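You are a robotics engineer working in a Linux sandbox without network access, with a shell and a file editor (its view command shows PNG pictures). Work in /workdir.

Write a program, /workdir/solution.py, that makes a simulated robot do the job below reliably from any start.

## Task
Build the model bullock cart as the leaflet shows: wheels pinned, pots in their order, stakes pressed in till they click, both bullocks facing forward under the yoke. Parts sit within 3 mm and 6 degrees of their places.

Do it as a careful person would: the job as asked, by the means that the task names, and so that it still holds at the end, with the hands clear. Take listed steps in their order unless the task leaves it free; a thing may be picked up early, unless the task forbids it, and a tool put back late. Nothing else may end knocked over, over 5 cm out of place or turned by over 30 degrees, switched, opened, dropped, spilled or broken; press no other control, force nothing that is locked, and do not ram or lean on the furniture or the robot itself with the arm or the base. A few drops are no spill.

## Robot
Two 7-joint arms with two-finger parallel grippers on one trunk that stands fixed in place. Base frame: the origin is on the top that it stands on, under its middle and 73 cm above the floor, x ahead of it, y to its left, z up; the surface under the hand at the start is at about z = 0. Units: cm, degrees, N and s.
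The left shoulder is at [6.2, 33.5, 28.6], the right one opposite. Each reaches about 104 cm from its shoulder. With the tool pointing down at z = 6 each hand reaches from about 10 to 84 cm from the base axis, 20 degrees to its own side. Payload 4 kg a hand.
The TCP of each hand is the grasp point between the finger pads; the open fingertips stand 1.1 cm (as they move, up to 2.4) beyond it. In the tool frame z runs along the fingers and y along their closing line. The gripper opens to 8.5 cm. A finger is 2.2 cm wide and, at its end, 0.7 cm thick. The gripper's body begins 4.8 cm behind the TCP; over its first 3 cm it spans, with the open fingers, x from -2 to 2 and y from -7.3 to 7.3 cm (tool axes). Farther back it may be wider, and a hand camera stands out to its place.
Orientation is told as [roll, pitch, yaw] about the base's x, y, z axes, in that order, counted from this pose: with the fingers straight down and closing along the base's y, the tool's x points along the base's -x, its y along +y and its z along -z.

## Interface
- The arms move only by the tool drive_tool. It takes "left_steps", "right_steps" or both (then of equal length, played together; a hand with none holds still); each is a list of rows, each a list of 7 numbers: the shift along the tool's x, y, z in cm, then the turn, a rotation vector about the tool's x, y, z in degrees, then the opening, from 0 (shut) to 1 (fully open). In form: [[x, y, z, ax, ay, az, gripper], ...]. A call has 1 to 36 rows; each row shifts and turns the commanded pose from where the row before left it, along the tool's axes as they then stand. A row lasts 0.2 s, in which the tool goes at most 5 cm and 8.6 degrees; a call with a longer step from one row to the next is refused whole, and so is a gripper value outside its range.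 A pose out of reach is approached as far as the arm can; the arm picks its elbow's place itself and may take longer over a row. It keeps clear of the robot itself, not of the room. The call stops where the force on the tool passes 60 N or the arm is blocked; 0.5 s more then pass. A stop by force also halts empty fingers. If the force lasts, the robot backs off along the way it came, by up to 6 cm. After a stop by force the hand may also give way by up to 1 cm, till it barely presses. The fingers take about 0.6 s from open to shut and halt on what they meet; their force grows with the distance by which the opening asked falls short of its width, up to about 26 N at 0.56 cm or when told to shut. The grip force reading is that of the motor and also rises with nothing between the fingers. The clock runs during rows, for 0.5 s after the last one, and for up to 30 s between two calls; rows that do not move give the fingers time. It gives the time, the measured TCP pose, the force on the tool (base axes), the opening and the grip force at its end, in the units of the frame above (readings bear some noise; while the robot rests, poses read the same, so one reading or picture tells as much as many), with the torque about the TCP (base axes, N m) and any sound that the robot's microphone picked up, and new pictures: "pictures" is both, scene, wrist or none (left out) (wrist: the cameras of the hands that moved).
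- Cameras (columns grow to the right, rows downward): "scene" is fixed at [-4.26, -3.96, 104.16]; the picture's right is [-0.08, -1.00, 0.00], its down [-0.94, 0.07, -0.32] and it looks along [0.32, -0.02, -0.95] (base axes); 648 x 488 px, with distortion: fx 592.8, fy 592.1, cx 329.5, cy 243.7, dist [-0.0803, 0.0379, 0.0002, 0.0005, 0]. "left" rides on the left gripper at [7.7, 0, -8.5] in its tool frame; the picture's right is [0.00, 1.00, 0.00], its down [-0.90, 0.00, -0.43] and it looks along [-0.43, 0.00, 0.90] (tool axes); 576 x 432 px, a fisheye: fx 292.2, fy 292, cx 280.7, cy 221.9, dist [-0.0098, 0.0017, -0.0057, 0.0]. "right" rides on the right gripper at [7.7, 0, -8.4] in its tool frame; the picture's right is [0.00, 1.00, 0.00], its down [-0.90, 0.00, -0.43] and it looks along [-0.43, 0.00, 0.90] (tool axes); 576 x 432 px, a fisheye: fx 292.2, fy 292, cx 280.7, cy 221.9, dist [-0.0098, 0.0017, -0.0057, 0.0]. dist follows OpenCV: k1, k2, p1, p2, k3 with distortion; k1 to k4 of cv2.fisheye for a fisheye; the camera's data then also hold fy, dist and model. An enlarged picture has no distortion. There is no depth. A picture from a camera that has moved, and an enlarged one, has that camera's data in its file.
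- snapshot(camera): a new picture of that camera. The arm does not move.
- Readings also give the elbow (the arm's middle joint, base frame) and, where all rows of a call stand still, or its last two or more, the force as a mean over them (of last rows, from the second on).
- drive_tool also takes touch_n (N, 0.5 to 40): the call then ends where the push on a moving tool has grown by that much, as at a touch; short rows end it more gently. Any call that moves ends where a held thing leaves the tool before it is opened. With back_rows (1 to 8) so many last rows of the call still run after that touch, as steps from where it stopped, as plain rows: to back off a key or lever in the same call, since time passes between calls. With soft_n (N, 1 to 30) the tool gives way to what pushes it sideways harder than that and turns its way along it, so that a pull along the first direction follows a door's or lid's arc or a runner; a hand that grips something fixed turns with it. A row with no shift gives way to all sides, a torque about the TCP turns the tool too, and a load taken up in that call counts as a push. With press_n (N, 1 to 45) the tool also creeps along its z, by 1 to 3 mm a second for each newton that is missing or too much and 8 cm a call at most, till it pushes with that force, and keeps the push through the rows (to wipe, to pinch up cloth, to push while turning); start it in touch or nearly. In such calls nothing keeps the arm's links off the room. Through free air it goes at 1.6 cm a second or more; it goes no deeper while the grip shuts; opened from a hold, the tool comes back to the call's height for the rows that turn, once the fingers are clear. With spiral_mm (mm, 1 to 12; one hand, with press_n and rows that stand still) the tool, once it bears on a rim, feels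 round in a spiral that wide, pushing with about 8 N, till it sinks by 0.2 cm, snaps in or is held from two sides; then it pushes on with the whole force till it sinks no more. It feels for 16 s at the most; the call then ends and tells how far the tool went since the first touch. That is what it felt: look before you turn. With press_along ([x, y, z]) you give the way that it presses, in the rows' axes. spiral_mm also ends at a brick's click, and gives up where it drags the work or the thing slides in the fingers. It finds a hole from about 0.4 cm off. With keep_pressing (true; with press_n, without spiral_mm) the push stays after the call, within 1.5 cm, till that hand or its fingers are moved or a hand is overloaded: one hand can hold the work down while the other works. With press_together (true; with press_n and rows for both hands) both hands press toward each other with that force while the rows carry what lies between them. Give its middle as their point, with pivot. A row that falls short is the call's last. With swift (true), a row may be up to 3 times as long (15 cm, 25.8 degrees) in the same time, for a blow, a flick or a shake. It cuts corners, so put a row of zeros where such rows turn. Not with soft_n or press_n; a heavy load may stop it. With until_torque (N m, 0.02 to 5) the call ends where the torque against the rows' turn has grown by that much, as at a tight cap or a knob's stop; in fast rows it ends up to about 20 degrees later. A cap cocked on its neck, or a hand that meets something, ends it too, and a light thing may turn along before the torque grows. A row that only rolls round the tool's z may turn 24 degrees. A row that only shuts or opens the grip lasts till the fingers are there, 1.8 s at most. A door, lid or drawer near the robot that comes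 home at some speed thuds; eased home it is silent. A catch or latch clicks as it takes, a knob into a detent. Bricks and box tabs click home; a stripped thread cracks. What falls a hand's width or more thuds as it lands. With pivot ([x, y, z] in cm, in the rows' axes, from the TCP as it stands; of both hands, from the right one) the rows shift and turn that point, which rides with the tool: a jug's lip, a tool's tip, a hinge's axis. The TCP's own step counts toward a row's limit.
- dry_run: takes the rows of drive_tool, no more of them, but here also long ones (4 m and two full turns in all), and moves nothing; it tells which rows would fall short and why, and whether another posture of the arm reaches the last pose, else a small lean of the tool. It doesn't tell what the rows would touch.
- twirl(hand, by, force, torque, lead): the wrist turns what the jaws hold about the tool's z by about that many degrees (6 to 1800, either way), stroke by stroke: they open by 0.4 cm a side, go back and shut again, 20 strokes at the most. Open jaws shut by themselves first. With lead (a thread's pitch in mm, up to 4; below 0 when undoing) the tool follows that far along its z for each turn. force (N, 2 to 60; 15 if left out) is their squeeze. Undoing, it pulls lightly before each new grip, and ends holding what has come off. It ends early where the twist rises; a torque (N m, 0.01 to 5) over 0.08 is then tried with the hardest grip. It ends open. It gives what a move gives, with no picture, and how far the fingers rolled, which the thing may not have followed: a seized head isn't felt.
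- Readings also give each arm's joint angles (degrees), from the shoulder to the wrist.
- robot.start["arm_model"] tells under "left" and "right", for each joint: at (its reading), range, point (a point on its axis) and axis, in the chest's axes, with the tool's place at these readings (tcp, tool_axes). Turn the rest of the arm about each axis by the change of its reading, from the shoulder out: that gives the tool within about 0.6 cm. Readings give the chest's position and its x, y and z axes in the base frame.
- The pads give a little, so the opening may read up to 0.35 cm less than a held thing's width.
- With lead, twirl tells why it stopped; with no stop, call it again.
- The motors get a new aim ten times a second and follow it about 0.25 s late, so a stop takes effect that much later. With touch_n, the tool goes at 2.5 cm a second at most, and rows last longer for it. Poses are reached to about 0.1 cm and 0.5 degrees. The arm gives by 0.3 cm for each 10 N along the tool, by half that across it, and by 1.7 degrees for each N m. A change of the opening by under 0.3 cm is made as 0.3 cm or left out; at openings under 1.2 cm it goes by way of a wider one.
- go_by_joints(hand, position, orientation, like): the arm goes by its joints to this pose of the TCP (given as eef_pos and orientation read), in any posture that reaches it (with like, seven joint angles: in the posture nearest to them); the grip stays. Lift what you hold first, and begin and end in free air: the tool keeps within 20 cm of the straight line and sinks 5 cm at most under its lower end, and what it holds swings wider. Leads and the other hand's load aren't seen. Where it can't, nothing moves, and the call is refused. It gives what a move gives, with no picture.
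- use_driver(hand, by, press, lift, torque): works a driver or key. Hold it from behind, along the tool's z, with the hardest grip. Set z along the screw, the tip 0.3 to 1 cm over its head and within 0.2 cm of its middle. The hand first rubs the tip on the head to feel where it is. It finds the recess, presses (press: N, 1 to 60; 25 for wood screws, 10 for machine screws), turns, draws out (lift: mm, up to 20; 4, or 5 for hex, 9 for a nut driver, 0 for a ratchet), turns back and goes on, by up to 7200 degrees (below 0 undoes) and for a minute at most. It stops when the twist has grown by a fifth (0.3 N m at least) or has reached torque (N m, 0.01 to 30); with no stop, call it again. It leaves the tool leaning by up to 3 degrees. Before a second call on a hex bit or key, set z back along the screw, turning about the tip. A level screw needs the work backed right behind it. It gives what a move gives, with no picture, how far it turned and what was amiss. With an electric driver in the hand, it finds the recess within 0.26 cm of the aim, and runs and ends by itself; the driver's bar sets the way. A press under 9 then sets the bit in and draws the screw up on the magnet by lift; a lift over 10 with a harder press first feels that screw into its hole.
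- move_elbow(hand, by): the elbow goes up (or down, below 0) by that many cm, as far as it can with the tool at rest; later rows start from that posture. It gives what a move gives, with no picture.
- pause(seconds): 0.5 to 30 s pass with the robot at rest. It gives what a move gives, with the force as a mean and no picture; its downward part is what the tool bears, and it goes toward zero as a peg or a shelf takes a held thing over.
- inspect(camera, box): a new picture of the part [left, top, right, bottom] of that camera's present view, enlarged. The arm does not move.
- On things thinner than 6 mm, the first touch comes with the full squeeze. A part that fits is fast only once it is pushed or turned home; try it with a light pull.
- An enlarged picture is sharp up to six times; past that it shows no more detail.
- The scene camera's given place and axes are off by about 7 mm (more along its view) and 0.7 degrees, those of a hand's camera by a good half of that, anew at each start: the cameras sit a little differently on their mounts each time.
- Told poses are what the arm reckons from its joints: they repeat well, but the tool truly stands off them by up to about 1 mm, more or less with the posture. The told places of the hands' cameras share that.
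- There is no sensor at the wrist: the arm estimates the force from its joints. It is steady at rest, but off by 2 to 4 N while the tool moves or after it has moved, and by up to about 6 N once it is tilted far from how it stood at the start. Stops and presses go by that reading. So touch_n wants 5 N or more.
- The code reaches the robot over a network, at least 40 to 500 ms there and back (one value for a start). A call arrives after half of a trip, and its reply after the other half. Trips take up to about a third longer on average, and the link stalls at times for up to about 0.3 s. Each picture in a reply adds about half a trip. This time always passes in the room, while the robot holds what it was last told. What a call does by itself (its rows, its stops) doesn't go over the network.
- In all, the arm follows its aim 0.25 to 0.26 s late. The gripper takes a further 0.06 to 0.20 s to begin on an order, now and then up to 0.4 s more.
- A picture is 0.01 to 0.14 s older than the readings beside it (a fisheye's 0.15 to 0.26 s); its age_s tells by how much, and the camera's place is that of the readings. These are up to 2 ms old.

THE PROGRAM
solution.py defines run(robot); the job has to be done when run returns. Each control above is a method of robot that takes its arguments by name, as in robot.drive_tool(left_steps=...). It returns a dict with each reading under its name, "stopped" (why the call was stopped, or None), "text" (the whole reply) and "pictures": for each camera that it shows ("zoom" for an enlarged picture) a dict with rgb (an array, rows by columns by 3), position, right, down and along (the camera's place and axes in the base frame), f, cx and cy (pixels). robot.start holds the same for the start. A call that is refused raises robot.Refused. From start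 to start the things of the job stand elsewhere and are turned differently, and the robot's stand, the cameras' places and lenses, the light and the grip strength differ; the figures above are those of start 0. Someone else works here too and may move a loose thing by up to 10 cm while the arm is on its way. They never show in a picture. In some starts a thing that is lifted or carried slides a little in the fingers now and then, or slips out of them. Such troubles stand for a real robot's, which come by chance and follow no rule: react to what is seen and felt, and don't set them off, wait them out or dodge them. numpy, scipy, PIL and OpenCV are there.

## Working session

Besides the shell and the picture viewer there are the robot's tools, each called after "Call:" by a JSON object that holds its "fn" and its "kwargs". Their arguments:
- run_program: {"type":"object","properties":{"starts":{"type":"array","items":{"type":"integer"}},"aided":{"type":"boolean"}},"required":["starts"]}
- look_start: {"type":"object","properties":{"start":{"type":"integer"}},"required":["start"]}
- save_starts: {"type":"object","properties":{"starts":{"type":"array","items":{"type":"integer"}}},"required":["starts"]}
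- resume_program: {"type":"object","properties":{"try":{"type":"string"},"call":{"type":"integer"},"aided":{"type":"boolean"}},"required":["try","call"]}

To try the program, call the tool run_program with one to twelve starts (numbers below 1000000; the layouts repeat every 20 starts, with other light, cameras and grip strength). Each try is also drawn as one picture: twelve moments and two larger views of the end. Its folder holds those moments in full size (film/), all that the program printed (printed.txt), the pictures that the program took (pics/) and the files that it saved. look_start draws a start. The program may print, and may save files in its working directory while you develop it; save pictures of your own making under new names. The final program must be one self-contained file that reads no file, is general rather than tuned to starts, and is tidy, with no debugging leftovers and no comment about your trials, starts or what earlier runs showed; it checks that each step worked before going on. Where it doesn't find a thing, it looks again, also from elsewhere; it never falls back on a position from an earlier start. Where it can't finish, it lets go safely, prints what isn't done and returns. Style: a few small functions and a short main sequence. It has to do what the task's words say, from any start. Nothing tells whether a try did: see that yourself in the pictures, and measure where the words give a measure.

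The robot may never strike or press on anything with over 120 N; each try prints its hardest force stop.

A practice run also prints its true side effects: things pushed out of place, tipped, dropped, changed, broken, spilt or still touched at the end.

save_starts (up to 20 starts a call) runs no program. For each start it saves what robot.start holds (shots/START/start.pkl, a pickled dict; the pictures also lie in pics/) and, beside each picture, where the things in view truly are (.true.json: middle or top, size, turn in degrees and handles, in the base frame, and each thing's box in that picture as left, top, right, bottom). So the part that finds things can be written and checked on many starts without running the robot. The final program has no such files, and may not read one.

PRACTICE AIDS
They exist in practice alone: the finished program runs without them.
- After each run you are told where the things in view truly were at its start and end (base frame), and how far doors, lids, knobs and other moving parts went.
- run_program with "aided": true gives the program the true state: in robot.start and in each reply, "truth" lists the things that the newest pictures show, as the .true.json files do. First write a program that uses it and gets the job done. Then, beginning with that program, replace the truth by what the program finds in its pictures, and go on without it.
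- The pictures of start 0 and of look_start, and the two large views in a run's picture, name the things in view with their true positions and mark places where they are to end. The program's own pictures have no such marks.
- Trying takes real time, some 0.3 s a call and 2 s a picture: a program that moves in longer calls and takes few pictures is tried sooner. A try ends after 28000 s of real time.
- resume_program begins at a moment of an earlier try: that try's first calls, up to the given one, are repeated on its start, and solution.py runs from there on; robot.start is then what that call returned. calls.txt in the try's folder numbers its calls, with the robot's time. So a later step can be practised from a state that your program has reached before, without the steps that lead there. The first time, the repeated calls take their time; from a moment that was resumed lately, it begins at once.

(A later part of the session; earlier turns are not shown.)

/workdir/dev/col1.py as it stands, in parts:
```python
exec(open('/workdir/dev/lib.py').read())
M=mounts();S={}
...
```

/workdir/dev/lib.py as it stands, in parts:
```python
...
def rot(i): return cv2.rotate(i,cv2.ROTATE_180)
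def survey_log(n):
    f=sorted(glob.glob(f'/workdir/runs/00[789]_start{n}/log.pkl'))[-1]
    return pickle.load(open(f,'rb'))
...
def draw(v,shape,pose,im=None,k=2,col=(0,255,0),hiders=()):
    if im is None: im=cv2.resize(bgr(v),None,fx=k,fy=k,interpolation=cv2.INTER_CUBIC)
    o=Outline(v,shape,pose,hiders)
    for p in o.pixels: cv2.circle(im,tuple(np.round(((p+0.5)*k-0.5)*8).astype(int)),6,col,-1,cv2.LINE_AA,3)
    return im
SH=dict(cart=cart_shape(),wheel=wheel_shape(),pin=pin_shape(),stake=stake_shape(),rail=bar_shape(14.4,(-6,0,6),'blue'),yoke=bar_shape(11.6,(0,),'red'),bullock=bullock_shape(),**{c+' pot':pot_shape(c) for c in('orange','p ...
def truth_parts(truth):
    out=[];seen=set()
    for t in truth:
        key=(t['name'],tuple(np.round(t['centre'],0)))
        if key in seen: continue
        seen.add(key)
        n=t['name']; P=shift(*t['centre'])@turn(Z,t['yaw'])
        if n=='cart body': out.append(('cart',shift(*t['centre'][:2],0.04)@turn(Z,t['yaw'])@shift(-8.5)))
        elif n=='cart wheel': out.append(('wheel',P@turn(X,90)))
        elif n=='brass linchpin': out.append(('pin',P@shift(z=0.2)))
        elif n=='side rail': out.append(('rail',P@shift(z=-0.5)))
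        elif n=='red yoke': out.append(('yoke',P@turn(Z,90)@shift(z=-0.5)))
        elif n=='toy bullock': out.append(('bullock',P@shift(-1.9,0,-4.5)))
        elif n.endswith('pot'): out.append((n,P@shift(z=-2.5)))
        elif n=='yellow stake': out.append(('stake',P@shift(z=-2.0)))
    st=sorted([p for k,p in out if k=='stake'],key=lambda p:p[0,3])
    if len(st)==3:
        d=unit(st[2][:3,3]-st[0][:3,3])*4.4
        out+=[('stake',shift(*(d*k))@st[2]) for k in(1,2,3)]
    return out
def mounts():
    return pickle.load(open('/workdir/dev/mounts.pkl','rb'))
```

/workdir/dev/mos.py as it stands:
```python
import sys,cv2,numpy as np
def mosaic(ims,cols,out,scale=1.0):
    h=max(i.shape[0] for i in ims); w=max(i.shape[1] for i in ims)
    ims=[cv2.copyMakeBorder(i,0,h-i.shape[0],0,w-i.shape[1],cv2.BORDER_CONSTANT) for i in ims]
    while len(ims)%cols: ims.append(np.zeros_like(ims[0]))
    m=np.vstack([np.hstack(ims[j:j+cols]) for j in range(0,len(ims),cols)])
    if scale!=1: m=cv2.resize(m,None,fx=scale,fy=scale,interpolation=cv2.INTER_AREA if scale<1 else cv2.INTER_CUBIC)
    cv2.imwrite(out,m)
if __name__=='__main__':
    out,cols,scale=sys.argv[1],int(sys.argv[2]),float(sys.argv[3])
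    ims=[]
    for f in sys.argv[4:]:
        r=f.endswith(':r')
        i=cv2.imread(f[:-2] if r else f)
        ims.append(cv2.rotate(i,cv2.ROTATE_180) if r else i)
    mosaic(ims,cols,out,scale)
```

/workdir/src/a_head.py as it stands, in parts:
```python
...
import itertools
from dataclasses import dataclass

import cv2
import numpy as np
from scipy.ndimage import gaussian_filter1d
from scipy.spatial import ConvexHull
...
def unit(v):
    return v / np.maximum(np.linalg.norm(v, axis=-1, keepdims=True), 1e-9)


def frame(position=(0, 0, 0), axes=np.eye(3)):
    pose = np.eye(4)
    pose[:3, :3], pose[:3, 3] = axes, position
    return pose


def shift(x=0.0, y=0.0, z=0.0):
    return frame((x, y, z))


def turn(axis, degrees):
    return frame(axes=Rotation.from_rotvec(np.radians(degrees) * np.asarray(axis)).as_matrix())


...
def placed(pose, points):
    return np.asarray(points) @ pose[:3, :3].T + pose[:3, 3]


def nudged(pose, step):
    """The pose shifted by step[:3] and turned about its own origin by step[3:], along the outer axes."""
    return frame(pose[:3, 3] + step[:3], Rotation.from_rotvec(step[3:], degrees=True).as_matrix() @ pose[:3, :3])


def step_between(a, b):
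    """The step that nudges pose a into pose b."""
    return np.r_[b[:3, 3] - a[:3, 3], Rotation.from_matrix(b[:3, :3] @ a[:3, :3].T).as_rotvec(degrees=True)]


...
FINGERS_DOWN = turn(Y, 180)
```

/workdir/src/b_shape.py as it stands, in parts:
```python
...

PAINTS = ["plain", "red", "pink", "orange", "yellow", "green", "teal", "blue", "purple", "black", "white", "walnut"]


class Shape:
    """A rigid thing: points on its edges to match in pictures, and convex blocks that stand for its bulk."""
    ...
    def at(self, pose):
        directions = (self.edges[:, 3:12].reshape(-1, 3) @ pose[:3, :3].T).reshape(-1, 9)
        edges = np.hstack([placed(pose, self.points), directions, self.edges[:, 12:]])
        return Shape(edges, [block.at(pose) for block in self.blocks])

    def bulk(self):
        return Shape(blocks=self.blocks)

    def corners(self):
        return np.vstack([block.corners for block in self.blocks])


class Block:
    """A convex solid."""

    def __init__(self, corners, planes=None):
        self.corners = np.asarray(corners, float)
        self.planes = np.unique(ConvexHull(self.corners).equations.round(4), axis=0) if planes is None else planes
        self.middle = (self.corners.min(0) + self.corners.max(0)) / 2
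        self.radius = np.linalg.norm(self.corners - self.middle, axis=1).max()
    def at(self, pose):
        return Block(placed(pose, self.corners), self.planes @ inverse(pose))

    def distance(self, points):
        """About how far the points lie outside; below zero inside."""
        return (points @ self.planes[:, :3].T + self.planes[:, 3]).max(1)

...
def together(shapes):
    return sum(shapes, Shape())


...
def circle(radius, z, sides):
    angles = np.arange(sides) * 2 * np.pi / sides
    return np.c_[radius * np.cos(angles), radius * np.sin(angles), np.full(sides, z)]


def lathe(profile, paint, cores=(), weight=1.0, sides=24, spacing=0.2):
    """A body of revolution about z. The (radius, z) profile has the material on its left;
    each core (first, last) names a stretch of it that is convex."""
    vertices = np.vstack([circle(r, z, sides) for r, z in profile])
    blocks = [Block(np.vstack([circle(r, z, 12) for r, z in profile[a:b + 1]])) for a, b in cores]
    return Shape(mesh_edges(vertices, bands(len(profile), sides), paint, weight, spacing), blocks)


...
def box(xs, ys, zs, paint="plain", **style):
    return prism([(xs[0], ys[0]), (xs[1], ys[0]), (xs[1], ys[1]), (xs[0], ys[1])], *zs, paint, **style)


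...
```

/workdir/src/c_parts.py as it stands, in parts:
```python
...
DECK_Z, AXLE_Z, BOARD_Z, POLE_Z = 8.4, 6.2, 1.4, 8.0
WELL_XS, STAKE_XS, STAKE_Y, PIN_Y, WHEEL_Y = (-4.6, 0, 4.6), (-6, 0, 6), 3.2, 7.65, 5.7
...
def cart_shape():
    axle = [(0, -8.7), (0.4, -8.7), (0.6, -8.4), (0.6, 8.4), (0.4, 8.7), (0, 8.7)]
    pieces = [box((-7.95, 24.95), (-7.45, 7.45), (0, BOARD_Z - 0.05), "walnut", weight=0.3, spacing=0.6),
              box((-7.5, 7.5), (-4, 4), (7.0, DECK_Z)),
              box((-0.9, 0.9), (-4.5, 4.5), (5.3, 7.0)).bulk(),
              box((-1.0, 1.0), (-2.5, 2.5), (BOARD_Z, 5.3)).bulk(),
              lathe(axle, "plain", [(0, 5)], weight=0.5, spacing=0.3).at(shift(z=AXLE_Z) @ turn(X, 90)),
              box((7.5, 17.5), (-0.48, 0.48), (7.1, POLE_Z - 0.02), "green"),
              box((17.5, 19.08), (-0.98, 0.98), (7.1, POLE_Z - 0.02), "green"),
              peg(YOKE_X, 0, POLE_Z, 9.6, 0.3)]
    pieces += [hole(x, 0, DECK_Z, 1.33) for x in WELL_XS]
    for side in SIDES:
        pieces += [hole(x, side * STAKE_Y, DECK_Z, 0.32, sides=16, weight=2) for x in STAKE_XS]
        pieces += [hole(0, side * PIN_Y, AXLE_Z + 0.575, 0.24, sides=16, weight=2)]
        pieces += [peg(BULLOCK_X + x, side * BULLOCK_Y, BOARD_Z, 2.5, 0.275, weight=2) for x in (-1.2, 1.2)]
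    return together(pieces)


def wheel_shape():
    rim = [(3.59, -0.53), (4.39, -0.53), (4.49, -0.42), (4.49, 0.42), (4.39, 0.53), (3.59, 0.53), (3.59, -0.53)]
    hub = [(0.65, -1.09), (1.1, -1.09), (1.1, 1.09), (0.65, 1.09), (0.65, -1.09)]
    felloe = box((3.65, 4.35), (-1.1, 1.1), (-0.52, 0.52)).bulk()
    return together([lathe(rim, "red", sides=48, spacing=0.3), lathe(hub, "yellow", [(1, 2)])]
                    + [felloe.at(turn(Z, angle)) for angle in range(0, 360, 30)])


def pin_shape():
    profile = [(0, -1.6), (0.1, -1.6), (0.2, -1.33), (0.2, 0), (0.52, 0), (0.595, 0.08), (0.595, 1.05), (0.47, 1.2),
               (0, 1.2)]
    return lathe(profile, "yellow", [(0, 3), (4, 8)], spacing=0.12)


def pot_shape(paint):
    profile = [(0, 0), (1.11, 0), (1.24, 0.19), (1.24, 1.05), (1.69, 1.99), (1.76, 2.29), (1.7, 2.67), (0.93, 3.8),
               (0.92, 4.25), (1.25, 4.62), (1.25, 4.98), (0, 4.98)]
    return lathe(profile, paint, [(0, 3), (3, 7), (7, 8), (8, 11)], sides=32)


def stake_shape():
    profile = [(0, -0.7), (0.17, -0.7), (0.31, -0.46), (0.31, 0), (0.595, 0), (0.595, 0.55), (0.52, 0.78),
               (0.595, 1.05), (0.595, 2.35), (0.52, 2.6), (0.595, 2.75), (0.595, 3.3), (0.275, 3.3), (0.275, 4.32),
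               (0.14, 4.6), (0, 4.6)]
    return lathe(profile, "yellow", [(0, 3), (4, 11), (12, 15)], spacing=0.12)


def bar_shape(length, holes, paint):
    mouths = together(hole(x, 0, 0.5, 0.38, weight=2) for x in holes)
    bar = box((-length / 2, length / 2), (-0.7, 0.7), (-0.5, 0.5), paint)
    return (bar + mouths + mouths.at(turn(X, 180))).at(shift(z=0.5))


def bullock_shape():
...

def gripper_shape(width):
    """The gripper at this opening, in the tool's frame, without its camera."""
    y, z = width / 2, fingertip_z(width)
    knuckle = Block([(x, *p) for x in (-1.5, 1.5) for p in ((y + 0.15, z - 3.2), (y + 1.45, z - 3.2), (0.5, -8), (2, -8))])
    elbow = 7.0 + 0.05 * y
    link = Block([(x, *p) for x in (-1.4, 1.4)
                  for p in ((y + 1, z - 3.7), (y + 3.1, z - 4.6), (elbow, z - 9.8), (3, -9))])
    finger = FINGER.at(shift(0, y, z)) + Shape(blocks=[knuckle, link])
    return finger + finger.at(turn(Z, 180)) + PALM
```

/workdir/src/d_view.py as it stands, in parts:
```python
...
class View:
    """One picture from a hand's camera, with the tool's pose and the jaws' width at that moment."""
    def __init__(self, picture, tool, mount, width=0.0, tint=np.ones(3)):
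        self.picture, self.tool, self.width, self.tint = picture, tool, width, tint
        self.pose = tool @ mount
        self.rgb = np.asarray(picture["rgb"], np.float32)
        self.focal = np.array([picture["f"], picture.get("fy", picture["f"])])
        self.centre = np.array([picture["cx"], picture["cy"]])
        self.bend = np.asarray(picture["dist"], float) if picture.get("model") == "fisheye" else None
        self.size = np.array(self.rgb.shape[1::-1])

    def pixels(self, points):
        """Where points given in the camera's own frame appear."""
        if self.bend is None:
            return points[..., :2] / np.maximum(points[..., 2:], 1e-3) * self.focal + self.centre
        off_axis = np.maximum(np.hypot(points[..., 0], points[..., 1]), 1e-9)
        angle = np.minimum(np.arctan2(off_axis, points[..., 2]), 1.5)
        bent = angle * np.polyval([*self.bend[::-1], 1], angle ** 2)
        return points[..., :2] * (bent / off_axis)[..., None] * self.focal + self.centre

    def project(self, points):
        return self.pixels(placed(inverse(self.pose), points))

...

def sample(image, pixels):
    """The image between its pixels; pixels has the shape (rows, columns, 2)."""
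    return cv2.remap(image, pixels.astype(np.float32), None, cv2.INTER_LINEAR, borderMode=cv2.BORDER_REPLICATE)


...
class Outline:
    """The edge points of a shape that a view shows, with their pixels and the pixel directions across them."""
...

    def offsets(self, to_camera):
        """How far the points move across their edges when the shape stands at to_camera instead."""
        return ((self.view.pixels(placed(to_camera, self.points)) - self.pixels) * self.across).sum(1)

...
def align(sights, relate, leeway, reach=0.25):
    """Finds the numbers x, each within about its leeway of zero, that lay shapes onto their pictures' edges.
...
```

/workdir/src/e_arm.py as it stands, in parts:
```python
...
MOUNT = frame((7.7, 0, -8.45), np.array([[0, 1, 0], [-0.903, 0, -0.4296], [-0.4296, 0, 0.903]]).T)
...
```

View /workdir/v/s.png

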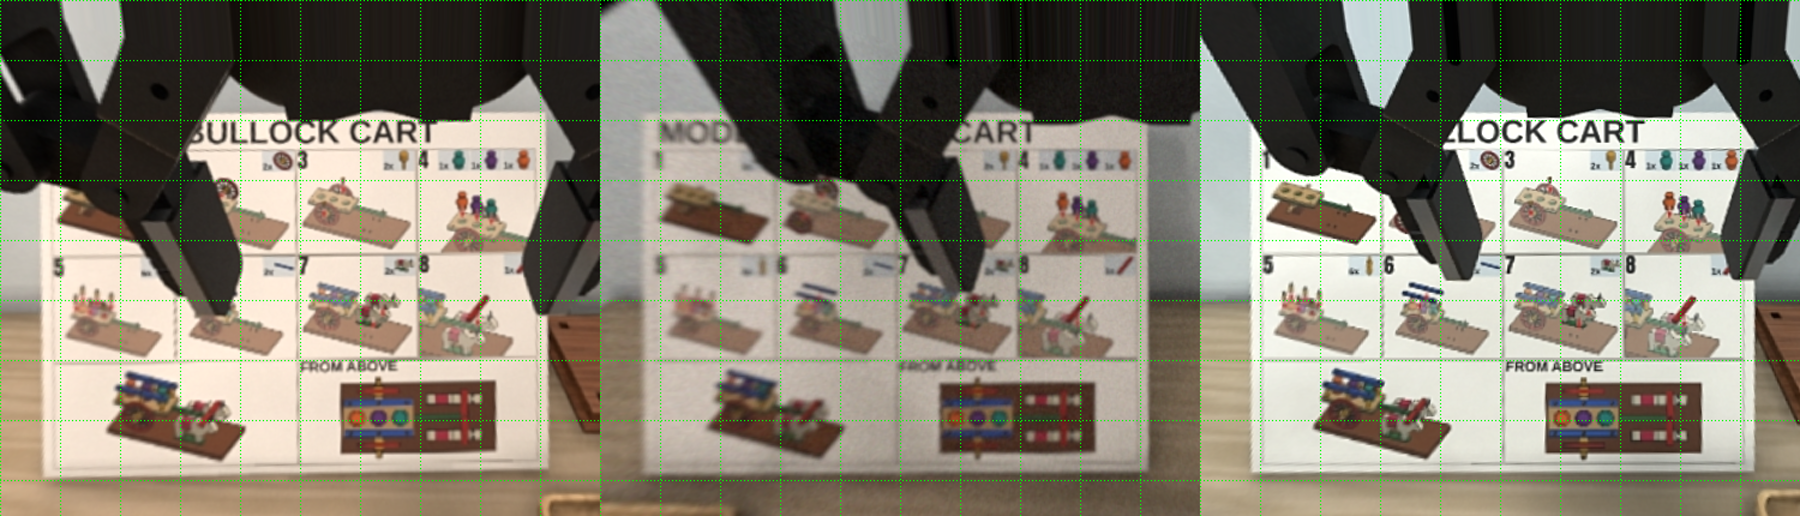

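```bash
cd /workdir && python3 - <<'E'
s=open('src/b_shape.py').read()
s=s.replace('''PAINTS = ["plain", "red", "pink", "orange", "yellow", "green", "teal", "blue", "purple", "black", "white", "walnut"]
''','''# Each paint's hue, its tolerance (degrees) and its least strength, measured from the colour of bare wood.
HUES = {"red": (-10, 18, 0.35), "pink": (28, 12, 0.3), "purple": (74, 16, 0.3), "blue": (120, 16, 0.35),
        "teal": (171, 13, 0.3), "green": (-155, 18, 0.25), "yellow": (-77, 14, 0.33), "orange": (-44, 13, 0.33),
        "white": (130, 45, 0.08)}
PAINTS = ["plain", *HUES]
''')
s=s.replace('''    def corners(self):
        return np.vstack([block.corners for block in self.blocks])
''','''    def corners(self):
        return np.vstack([block.corners for block in self.blocks])

    def coat(self, count=50):
        """Points just under the painted surface, each with its paint and weight."""
        painted = np.flatnonzero(self.paints)
        odds = self.weights[painted] / self.weights[painted].sum()
        picks = painted[np.searchsorted(np.cumsum(odds), (np.arange(count) + 0.5) / count)]
        points = self.points[picks] - 0.25 * unit(self.side_a[picks] + self.side_b[picks])
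        return np.c_[points, self.paints[picks], np.full(count, 1 / count)]
''')
open('src/b_shape.py','w').write(s)
s=open('src/c_parts.py').read()
s=s.replace('"walnut", ','').replace('"black"','"plain"')
s=s.replace('''    return together([lathe(rim, "red", sides=48, spacing=0.3), lathe(hub, "yellow", [(1, 2)])]''','''    spokes = Shape(blocks=[Block(np.vstack([circle(3.6, z, 12) for z in (-0.25, 0.25)]))])
    return together([lathe(rim, "red", sides=48, spacing=0.3), lathe(hub, "yellow", [(1, 2)]), spokes]''')
open('src/c_parts.py','w').write(s)
s=open('src/d_view.py').read()
s=s.replace('''        self.size = np.array(self.rgb.shape[1::-1])
''','''        self.size = np.array(self.rgb.shape[1::-1])

    @cached_property
    def paints(self):
        """For each paint, how surely each pixel shows it; in place of "plain", whether the pixel shows anything."""
        shades = cv2.GaussianBlur(self.rgb, (0, 0), 0.8) / np.float32(self.tint) + 0.05
        chroma = np.log(shades[..., 0] / shades[..., 1]) + 1j * np.log(shades[..., 2] / shades[..., 1])
        hue, strength, lit = np.angle(chroma, deg=True), np.abs(chroma), np.clip(shades.max(2) / 0.15 - 1.7, 0, 1)
        maps = [lit * np.clip(2 - np.abs((hue - middle + 180) % 360 - 180) / tolerance * 1.4, 0, 1)
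                * np.clip(strength / least * 1.5 - 1, 0, 1) for middle, tolerance, least in HUES.values()]
        return np.float32([lit, *maps])
''')
s=s.replace('''def sample(image, pixels):
    """The image between its pixels; pixels has the shape (rows, columns, 2)."""
    return cv2.remap(image, pixels.astype(np.float32), None, cv2.INTER_LINEAR, borderMode=cv2.BORDER_REPLICATE)
''','''def sample(image, pixels, border=cv2.BORDER_REPLICATE):
    """The image between its pixels; pixels has the shape (rows, columns, 2)."""
    return cv2.remap(image, np.asarray(pixels, np.float32), None, cv2.INTER_LINEAR, borderMode=border)
''')
s=s.replace('''    def offsets(self, to_camera):''','''    def contrast(self):
        """For each point of the painted silhouette, how well its paint fills the inside and stops at the edge."""
        chosen = np.flatnonzero(self.rim & (self.paints > 0))
        step = self.across[chosen] * np.maximum(0.2 * self.scale[chosen, None], 2)
        columns, rows = np.clip(self.pixels[chosen] + [-step, step], 0, self.view.size - 1).round().astype(int).T
        inside, outside = self.view.paints[self.paints[chosen, None], rows, columns].T
        return inside * (1 - 0.7 * outside), self.weights[chosen]

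    def offsets(self, to_camera):''')
open('src/d_view.py','w').write(s)
s=open('src/a_head.py').read()
s=s.replace('from dataclasses import dataclass\n','from dataclasses import dataclass, field\nfrom functools import cached_property, lru_cache\n')
s=s.replace('import gaussian_filter1d','import gaussian_filter1d, maximum_filter')
open('src/a_head.py','w').write(s)
E
mv src/e_arm.py src/g_arm.py; mv src/d_view.py src/e_view.py
cat > src/d_kinds.py <<'E'


# ---------------------------------------------------------------- kinds of things

TRAY_Z = 0.6
SUPPORTS = (TRAY_Z, 0.0, BOARD_Z, DECK_Z)
SPINS = [turn(Z, angle) for angle in range(0, 360, 15)]


@dataclass(eq=False)
class Kind:
    """What all things of one sort share."""
    name: str
    shape: Shape
    stored: np.ndarray                                  # how it stands at first, but for its place and heading
    fallen: list = field(default_factory=list)          # the other ways in which it can lie
    holder: Shape = Shape()                             # the rack that it stands in, from the table up
    twins: list = field(default_factory=lambda: [np.eye(4)])        # turns that leave it looking the same
    pinches: list = field(default_factory=list)         # places for the pads: z the way in, y the closing line
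    width: float = 0.0                                  # between the pads
    entry: float = 0.0                                  # how far it slides into its seat
    coat: np.ndarray = None

    def __post_init__(self):
        self.coat = self.shape.coat() if self.coat is None else self.coat

    def rests(self):
        """The poses in which it may lie loose."""
        lowest = [placed(pose, self.shape.points)[:, 2].min() for pose in self.fallen]
        return [shift(z=z - low) @ pose for z in SUPPORTS for pose, low in zip(self.fallen, lowest)]


@dataclass(eq=False)
class Thing:
    kind: Kind
    pose: np.ndarray

    @property
    def blocks(self):
        return [block.at(self.pose) for block in self.kind.shape.blocks]


def bar_kind(name, length, holes, paint, grip_x):
    twins = [shift(z=0.5) @ turn(Z, a) @ turn(X, b) @ shift(z=-0.5) for a in (0, 180) for b in (0, 180)]
    return Kind(name, bar_shape(length, holes, paint), shift(z=TRAY_Z), [np.eye(4), turn(X, 90)], twins=twins,
                pinches=[shift(grip_x, 0, 0.85) @ FINGERS_DOWN], width=1.4, entry=1.3 if len(holes) > 1 else 1.6)


def pot_kind(paint):
    return Kind(paint + " pot", pot_shape(paint), shift(z=TRAY_Z), [np.eye(4), turn(Y, 77), turn(Y, 101), turn(Y, 180)],
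                twins=SPINS, pinches=[shift(z=4.75) @ FINGERS_DOWN], width=2.5, entry=0.8)


def leaflet_kind():
    sheet = box((0.7, 30.5), (-21, 21), (-0.3, 0), spacing=0.6).at(LEAFLET_SLOPE)
    white = PAINTS.index("white")
    margins = [(1.2, y, 0) for y in np.linspace(-20, 20, 16)] + [(x, y, 0) for x in (3, 6, 9) for y in (-20, 20)]
    beside = [(x, y, 0) for x in (0.5, 2, 4) for y in (-22.5, 22.5)] + [(-1.2, y, 0) for y in np.linspace(-20, 20, 16)]
    coat = [(*placed(LEAFLET_SLOPE, p), white, 1 / 22) for p in margins] + [(*p, white, -1 / 22) for p in beside]
    return Kind("leaflet", sheet + Shape(blocks=[Block([*sheet.corners(), (18, -21, 0), (18, 21, 0)])]), np.eye(4),
                coat=np.array(coat))


LEAFLET_SLOPE = turn(Y, -60)
LEAFLET = leaflet_kind()
CART = Kind("cart", cart_shape(), shift(z=0.05))
WHEEL = Kind("wheel", wheel_shape(), shift(z=5.1) @ turn(X, 90), [np.eye(4), turn(X, 90)],
             box((-3.6, 3.6), (-1.9, 1.9), (0, 2.9)).bulk(), SPINS + [spin @ turn(X, 180) for spin in SPINS],
             [shift(x=4.1) @ turn(Y, -90) @ turn(Z, 90)], 1.06, 4.1)
PIN = Kind("linchpin", pin_shape(), shift(z=2.4), [turn(Y, 90), turn(Y, 180)], box((-2, 2), (-2, 2), (0, 2.4)).bulk(),
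           SPINS, [shift(z=0.9) @ FINGERS_DOWN], 1.19, 1.6)
STAKE = Kind("stake", stake_shape(), shift(z=1.5), [turn(Y, 90)], box((-2, 2), (-2, 2), (0, 1.5)).bulk(),
             SPINS, [shift(z=2.3) @ FINGERS_DOWN], 1.19, 0.7)
POTS = {paint: pot_kind(paint) for paint in ("orange", "purple", "teal")}
RAIL = bar_kind("rail", 14.4, STAKE_XS, "blue", 2.3)
YOKE = bar_kind("yoke", 11.6, [0], "red", 0.0)
BULLOCK = Kind("bullock", bullock_shape(), shift(z=TRAY_Z), [np.eye(4), turn(X, 90), turn(X, -90)],
               pinches=[shift(-0.6, 0, 5.6) @ FINGERS_DOWN], width=2.04, entry=1.1)
KIT = {WHEEL: 2, BULLOCK: 2, RAIL: 2, YOKE: 1, **dict.fromkeys(POTS.values(), 1), STAKE: 6, PIN: 2}
E
cat > src/f_find.py <<'E'


# ---------------------------------------------------------------- finding things

CELL = 0.3
FLOOR_PLAN = np.stack(np.meshgrid(np.arange(2, 68, CELL), np.arange(-70, 58, CELL), indexing="ij"), -1)


def hiders_for(view, blocks):
    return blocks + [block.at(view.tool) for block in gripper_shape(round(view.width, 1)).blocks]


def likeness(views, shape, pose, blocks):
    """How well the shape's paints fill its silhouette in these views: 0 to 1."""
    outlines = [Outline(view, shape, pose, hiders_for(view, blocks)) for view in views]
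    marks, weights = (np.concatenate(column) for column in zip(*(outline.contrast() for outline in outlines)))
    return marks @ weights / (weights.sum() + 3)


def fit(views, kind, pose, blocks, leeway, reach):
    """Lays a thing's edges onto the views. Returns its pose and a mark from 0 to 1."""
    sights = [(view, kind.shape, hiders_for(view, blocks)) for view in views]
    step, agreement, _ = align(sights, lambda x: [(view.pose, nudged(pose, x)) for view in views], leeway, reach)
    pose = nudged(pose, step)
    return pose, agreement * (likeness(views, kind.shape, pose, blocks) if kind.shape.paints.any() else 1)


class Survey:
    """The paints that several views show, gathered level by level over the table."""

    def __init__(self, views):
        self.views, self.levels = views, {}
        self.pixels = lru_cache(8)(self.pixels)

    def pixels(self, level):
        points = np.float32(np.dstack([FLOOR_PLAN, np.full(FLOOR_PLAN.shape[:2], level * CELL)]))
        return [np.float32(view.project(points)) for view in self.views]

    def level(self, paint, level):
        if (paint, level) not in self.levels:
            painted, seen = (sum(sample(view.paints[k], pixels, cv2.BORDER_CONSTANT)
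                                 for view, pixels in zip(self.views, self.pixels(level))) for k in (paint, 0))
            self.levels[paint, level] = np.pad(cv2.GaussianBlur(painted / (seen + 0.5), (0, 0), 0.6), 110)
        return self.levels[paint, level]

    def hints(self, kind, rest):
        """The likeliest poses of a thing that lies in this way, each with a mark."""
        coat = placed(rest, kind.coat[:, :3])
        middle = np.r_[np.ptp(coat, axis=0)[:2] / 2 + coat.min(0)[:2], 0]
        spread = np.linalg.norm((coat - middle)[:, :2], axis=1).max()
        upright = len(kind.twins) >= len(SPINS) and abs(rest[2, 2]) > 0.99
        headings = [0] if upright else np.linspace(0, 360, 2 * int(np.clip(6 * spread, 12, 60)), endpoint=False)
        layers = [self.level(int(paint), round(z / CELL)) for paint, z in zip(kind.coat[:, 3], coat[:, 2])]
        rows, columns = FLOOR_PLAN.shape[:2]
        marks = np.zeros((len(headings), rows, columns), np.float32)
        for total, heading in zip(marks, headings):
            cells = np.round(placed(turn(Z, heading), coat - middle)[:, :2] / CELL).astype(int) + 110
            for layer, (i, j), weight in zip(layers, cells, kind.coat[:, 4]):
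                cv2.scaleAdd(layer[i:i + rows, j:j + columns], weight, total, total)
        peaks = np.argwhere((marks > 0.25) & (marks == maximum_filter(marks, (5, 7, 7), mode="wrap")))
        return [(marks[h, i, j], shift(*FLOOR_PLAN[i, j]) @ turn(Z, headings[h]) @ shift(*-middle) @ rest)
                for h, i, j in peaks]

    def find(self, kind, rests, count, known):
        """Up to so many things of this kind that are not among the known things."""
        hints = sorted((hint for rest in rests for hint in self.hints(kind, rest)), key=lambda hint: -hint[0])
        blocks, found = [block for thing in known for block in thing.blocks], []
        for _, pose in [hint for hint in hints if not overlaps(kind, hint[1], blocks)][:6 + 4 * count]:
            pose, mark = fit(self.views, kind, pose, blocks, (0.5, 0.5, 0.3, 3, 3, 8), 0.4)
            found.append((mark, Thing(kind, pose)))
        things = []
        for mark, thing in sorted(found, key=lambda pair: -pair[0]):
            if not overlaps(kind, thing.pose, blocks):
                thing.mark = mark
                things.append(thing)
                blocks = blocks + thing.blocks
        return things


def overlaps(kind, pose, blocks):
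    points = placed(pose, kind.coat[:, :3])
    return np.mean(np.any([block.distance(points) < 0 for block in blocks] or [points[:, 0] * 0], axis=0)) > 0.25
E
sed -i 's/^def gripper_shape/@lru_cache\ndef gripper_shape/' src/c_parts.py
python3 - <<'E'
s=open('/workdir/dev/lib.py').read()
s=s.replace("SH=dict(","SH=dict(") 
s+='''
KIND={'cart':CART,'wheel':WHEEL,'pin':PIN,'stake':STAKE,'rail':RAIL,'yoke':YOKE,'bullock':BULLOCK,**{c+' pot':POTS[c] for c in POTS}}
def views_of(n,tags,nominal=False):
    L=survey_log(n); M=mounts(); out=[]
    for t in tags:
        s=L[t]['side']; o=L['overL' if s=='left' else 'overR']
        tint=np.median(np.float32(o['pic']['rgb'][30:230,130:450]).reshape(-1,3),0)
        out.append(View(L[t]['pic'],L[t]['tool'],MOUNT if nominal else M[n,s],L[t]['width'],tint))
    return out
def err(kind,P,T):
    e=[step_between(T@s,P) for s in kind.twins]
    e=min(e,key=lambda e:np.linalg.norm(e[3:])+10*np.linalg.norm(e[:3]))
    if len(kind.twins)>=24: e[3:]-=T[:3,2]*(e[3:]@T[:3,2])
    return e
'''
open('/workdir/dev/lib.py','w').write(s)
E
cat > dev/find1.py <<'E'
exec(open('/workdir/dev/lib.py').read())
for n in map(int,sys.argv[1:]):
    L=survey_log(n); T=truth_parts(L['truth'])
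    t=time.time(); S=Survey(views_of(n,['overL','overR'],True))
    c=S.find(CART,[CART.stored],1,[]); print(n,'cart',[round(x.mark,2) for x in c],err(CART,c[0].pose,[p for k,p in T if k=='cart'][0]),'%.1fs'%(time.time()-t))
    known=[Thing(CART,[p for k,p in T if k=='cart'][0])]
    t=time.time(); S=Survey(views_of(n,['overL','overR','calL0','calL1','calR2','leaf']))
    c=S.find(LEAFLET,[LEAFLET.stored],1,[]); print('  leaflet',[round(x.mark,2) for x in c],step_between(np.eye(4),c[0].pose),'%.1fs'%(time.time()-t)); known+=c[:1]
    for kind,cnt in KIT.items():
        t=time.time(); f=S.find(kind,[kind.stored],cnt,known); known+=f[:cnt]
        es=[min((err(kind,x.pose,p) for k,p in T if KIND[k] is kind),key=lambda e:np.linalg.norm(e[:3])) for x in f[:cnt]]
        print('  ',kind.name,np.array([x.mark for x in f[:cnt]]),np.array([x.mark for x in f[cnt:cnt+2]]),'err',np.abs(es).max(0) if es else None,'%.1fs'%(time.time()-t))
E
python3 dev/find1.py 0 6
```

```text
0 cart [np.float64(0.1), np.float64(0.04)] [ -8.07  16.29   0.34  -0.45  -1.5  129.38] 0.9s
  leaflet [np.float64(0.99), np.float64(0.67), np.float64(0.58), np.float64(0.29), np.float64(0.28), np.float64(0.17)] [48.13 -5.82 -0.14  0.07 -0.02  1.07] 1.3s
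   wheel [0.53 0.52] [0.04 0.04] err [0.12 0.04 0.05 0.34 0.03 0.78] 1.7s
   bullock [0.53 0.24] [0.05 0.03] err [0.13 0.06 0.16 0.67 0.23 0.15] 10.1s
   rail [0.82 0.8 ] [0.08 0.06] err [0.01 0.1  0.24 2.78 0.55 0.14] 1.1s
   yoke [0.77] [0.09 0.04] err [0.03 0.04 0.22 0.36 0.86 0.19] 0.7s
   orange pot [0.7] [] err [0.02 0.01 0.11 0.05 0.41 0.  ] 0.5s
   purple pot [0.56] [] err [0.02 0.05 0.12 0.17 0.41 0.  ] 0.5s
   teal pot [0.66] [] err [0.02 0.05 0.13 0.09 0.15 0.  ] 0.5s
   stake [0.84 0.83 0.81 0.79 0.75 0.74] [0.21 0.18] err [0.15 0.2  0.19 4.37 1.35 0.  ] 1.0s
   linchpin [0.48 0.45] [0. 0.] err [0.14 0.07 0.08 6.03 6.85 0.  ] 0.3s
6 cart [np.float64(0.08), np.float64(0.06), np.float64(0.04), np.float64(0.02)] [-14.71  24.24   0.4   -2.19   2.77  86.25] 0.9s
  leaflet [np.float64(0.96), np.float64(0.29), np.float64(0.25), np.float64(0.2), np.float64(0.11), np.float64(0.1), np.float64(0.1), np.float64(0.1)] [52.21  5.85 -0.18  0.03 -0.09  0.26] 1.2s
   wheel [0.45 0.44] [0.16 0.05] err [0.09 0.03 0.09 0.2  0.   0.44] 1.6s
   bullock [0.47 0.22] [0.03 0.02] err [0.18 0.17 0.12 1.44 0.14 0.32] 10.2s
   rail [0.79 0.71] [0.09 0.09] err [0.07 0.14 0.29 3.49 0.81 0.14] 1.0s
   yoke [0.64] [0.05 0.03] err [0.08 0.06 0.19 0.25 1.8  0.54] 0.6s
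   orange pot [0.62] [0.06 0.05] err [0.   0.03 0.11 0.54 0.57 0.  ] 0.6s
   purple pot [0.55] [] err [0.02 0.1  0.16 0.4  0.02 0.  ] 0.5s
   teal pot [0.62] [] err [0.03 0.06 0.13 0.01 0.94 0.  ] 0.5s
   stake [0.75 0.71 0.69 0.67 0.65 0.63] [0.22 0.21] err [0.11 0.46 0.27 5.16 2.55 0.  ] 1.0s
   linchpin [0.47 0.43] [0.02 0.  ] err [0.08 0.24 0.31 5.15 5.6  0.  ] 0.3s
```

```bash
cd /workdir && python3 - <<'E'
exec(open('/workdir/dev/lib.py').read())
for r in ('004','005'):
    L=pickle.load(open(f'runs/{r}_start0/log.pkl','rb'))
    print(r,[(e['tag'],e['hand'][0]) for e in L])
E
cat runs/../shots/0/pics/*scene*.true.json 2>/dev/null | python3 -c "
import json,sys
d=json.load(sys.stdin)
for t in (d if isinstance(d,list) else d.get('things',d)): print({k:v for k,v in t.items() if k in('name','size')})" | sort -u
```

```text
004 [('deck0', 'l'), ('deck0z', 'l'), ('deck1', 'l'), ('deck1z', 'l'), ('deck2', 'l'), ('deck2z', 'l'), ('deck3', 'l'), ('deck3z', 'l'), ('deck4', 'l'), ('deck4z', 'l'), ('deck5', 'l'), ('deck5z', 'l'), ('deck6', 'l'), ('deck6z', 'l'), ('pole', 'l'), ('trayL0', 'l'), ('wheel0', 'l'), ('pin0', 'l'), ('trayL1', 'l'), ('wheel1', 'l'), ('pin1', 'l'), ('trayL2', 'l'), ('wheel2', 'l'), ('pin2', 'l'), ('stakes0', 'l'), ('stake0', 'l'), ('stakes1', 'l'), ('stake1', 'l'), ('trayR0', 'r'), ('bull0', 'r'), ('pot0', 'r'), ('rail0', 'r'), ('trayR1', 'r'), ('bull1', 'r'), ('pot1', 'r'), ('rail1', 'r'), ('trayR2', 'r'), ('bull2', 'r'), ('pot2', 'r'), ('rail2', 'r'), ('trayR3', 'r'), ('bull3', 'r'), ('pot3', 'r'), ('rail3', 'r'), ('front0', 'r'), ('front0z', 'r'), ('front1', 'r'), ('front1z', 'r'), ('front2', 'r'), ('front2z', 'r')]
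005 [('hand0_1', 'r'), ('hand0_1z', 'r'), ('own_1', 'l'), ('own_1z', 'l'), ('hand0_0.5', 'r'), ('hand0_0.5z', 'r'), ('own_0.5', 'l'), ('own_0.5z', 'l'), ('hand0_0.25', 'r'), ('hand0_0.25z', 'r'), ('own_0.25', 'l'), ('own_0.25z', 'l'), ('hand0_0', 'r'), ('hand0_0z', 'r'), ('own_0', 'l'), ('own_0z', 'l'), ('hand90_1', 'r'), ('hand90_1z', 'r'), ('hand90_0.5', 'r'), ('hand90_0.5z', 'r'), ('hand90_0.25', 'r'), ('hand90_0.25z', 'r'), ('hand90_0', 'r'), ('hand90_0z', 'r'), ('stake_pre', 'l'), ('stake90', 'r'), ('stake90z', 'r'), ('stake0', 'r'), ('stake0z', 'r'), ('stake_own', 'l'), ('stake_ownz', 'l'), ('pin_pre', 'l'), ('pin90', 'r'), ('pin90z', 'r'), ('pin0', 'r'), ('pin0z', 'r'), ('pin_own', 'l'), ('pin_ownz', 'l'), ('wheel_pre', 'l'), ('wheel90', 'r'), ('wheel90z', 'r'), ('wheel0', 'r'), ('wheel0z', 'r'), ('wheel_own', 'l'), ('wheel_ownz', 'l'), ('pot_pre', 'r'), ('pot90', 'l'), ('pot90z', 'l'), ('pot0', 'l'), ('pot0z', 'l'), ('pot_own', 'r'), ('pot_ownz', 'r'), ('bull_pre', 'r'), ('bull90', 'l'), ('bull90z', 'l'), ('bull0', 'l'), ('bull0z', 'l'), ('bull_own', 'r'), ('bull_ownz', 'r')]
{'name': 'brass linchpin', 'size': [1.2, 1.2, 2.8]}
{'name': 'cart body', 'size': [33.0, 17.4, 9.6]}
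{'name': 'cart wheel', 'size': [9.0, 2.2, 9.0]}
{'name': 'orange pot', 'size': [3.5, 3.5, 5.0]}
{'name': 'purple pot', 'size': [3.5, 3.5, 5.0]}
{'name': 'red yoke', 'size': [1.4, 11.6, 1.0]}
{'name': 'side rail', 'size': [14.4, 1.4, 1.0]}
{'name': 'teal pot', 'size': [3.5, 3.5, 5.0]}
{'name': 'toy bullock', 'size': [11.9, 2.3, 9.1]}
{'name': 'yellow stake', 'size': [1.2, 1.2, 5.3]}
```

```bash
cd /workdir && cat >> dev/lib.py <<'E'
def old_view(r,tag):
    L=pickle.load(open(f'/workdir/runs/{r}_start0/log.pkl','rb')); e=[e for e in L if e['tag']==tag][0]; s=e['hand']
    rd=e['read']; tool=frame(rd[s+'_eef_pos'],Rotation.from_euler('xyz',rd[s+'_orientation'],degrees=True).as_matrix())@FINGERS_DOWN
    o=survey_log(0)['overL' if s=='left' else 'overR']
    return View(e['pic'],tool,mounts()[0,s],rd[s+'_width'],np.median(np.float32(o['pic']['rgb'][30:230,130:450]).reshape(-1,3),0))
E
python3 - <<'E'
exec(open('/workdir/dev/lib.py').read())
T=truth_parts(survey_log(0)['truth'])
ims=[]
for t in ('rail0','rail1','rail2','bull0','bull1','bull2'):
    v=old_view('004',t); im=None
    for k,P in T:
        if k in('rail','yoke','bullock') or 'pot' in k: im=draw(v,SH[k],P@shift(z=0.04),im,k=1.2)
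    ims.append(rot(im))
mosaic(ims,3,'v/s.png')
E
```

```text
(no output)
```

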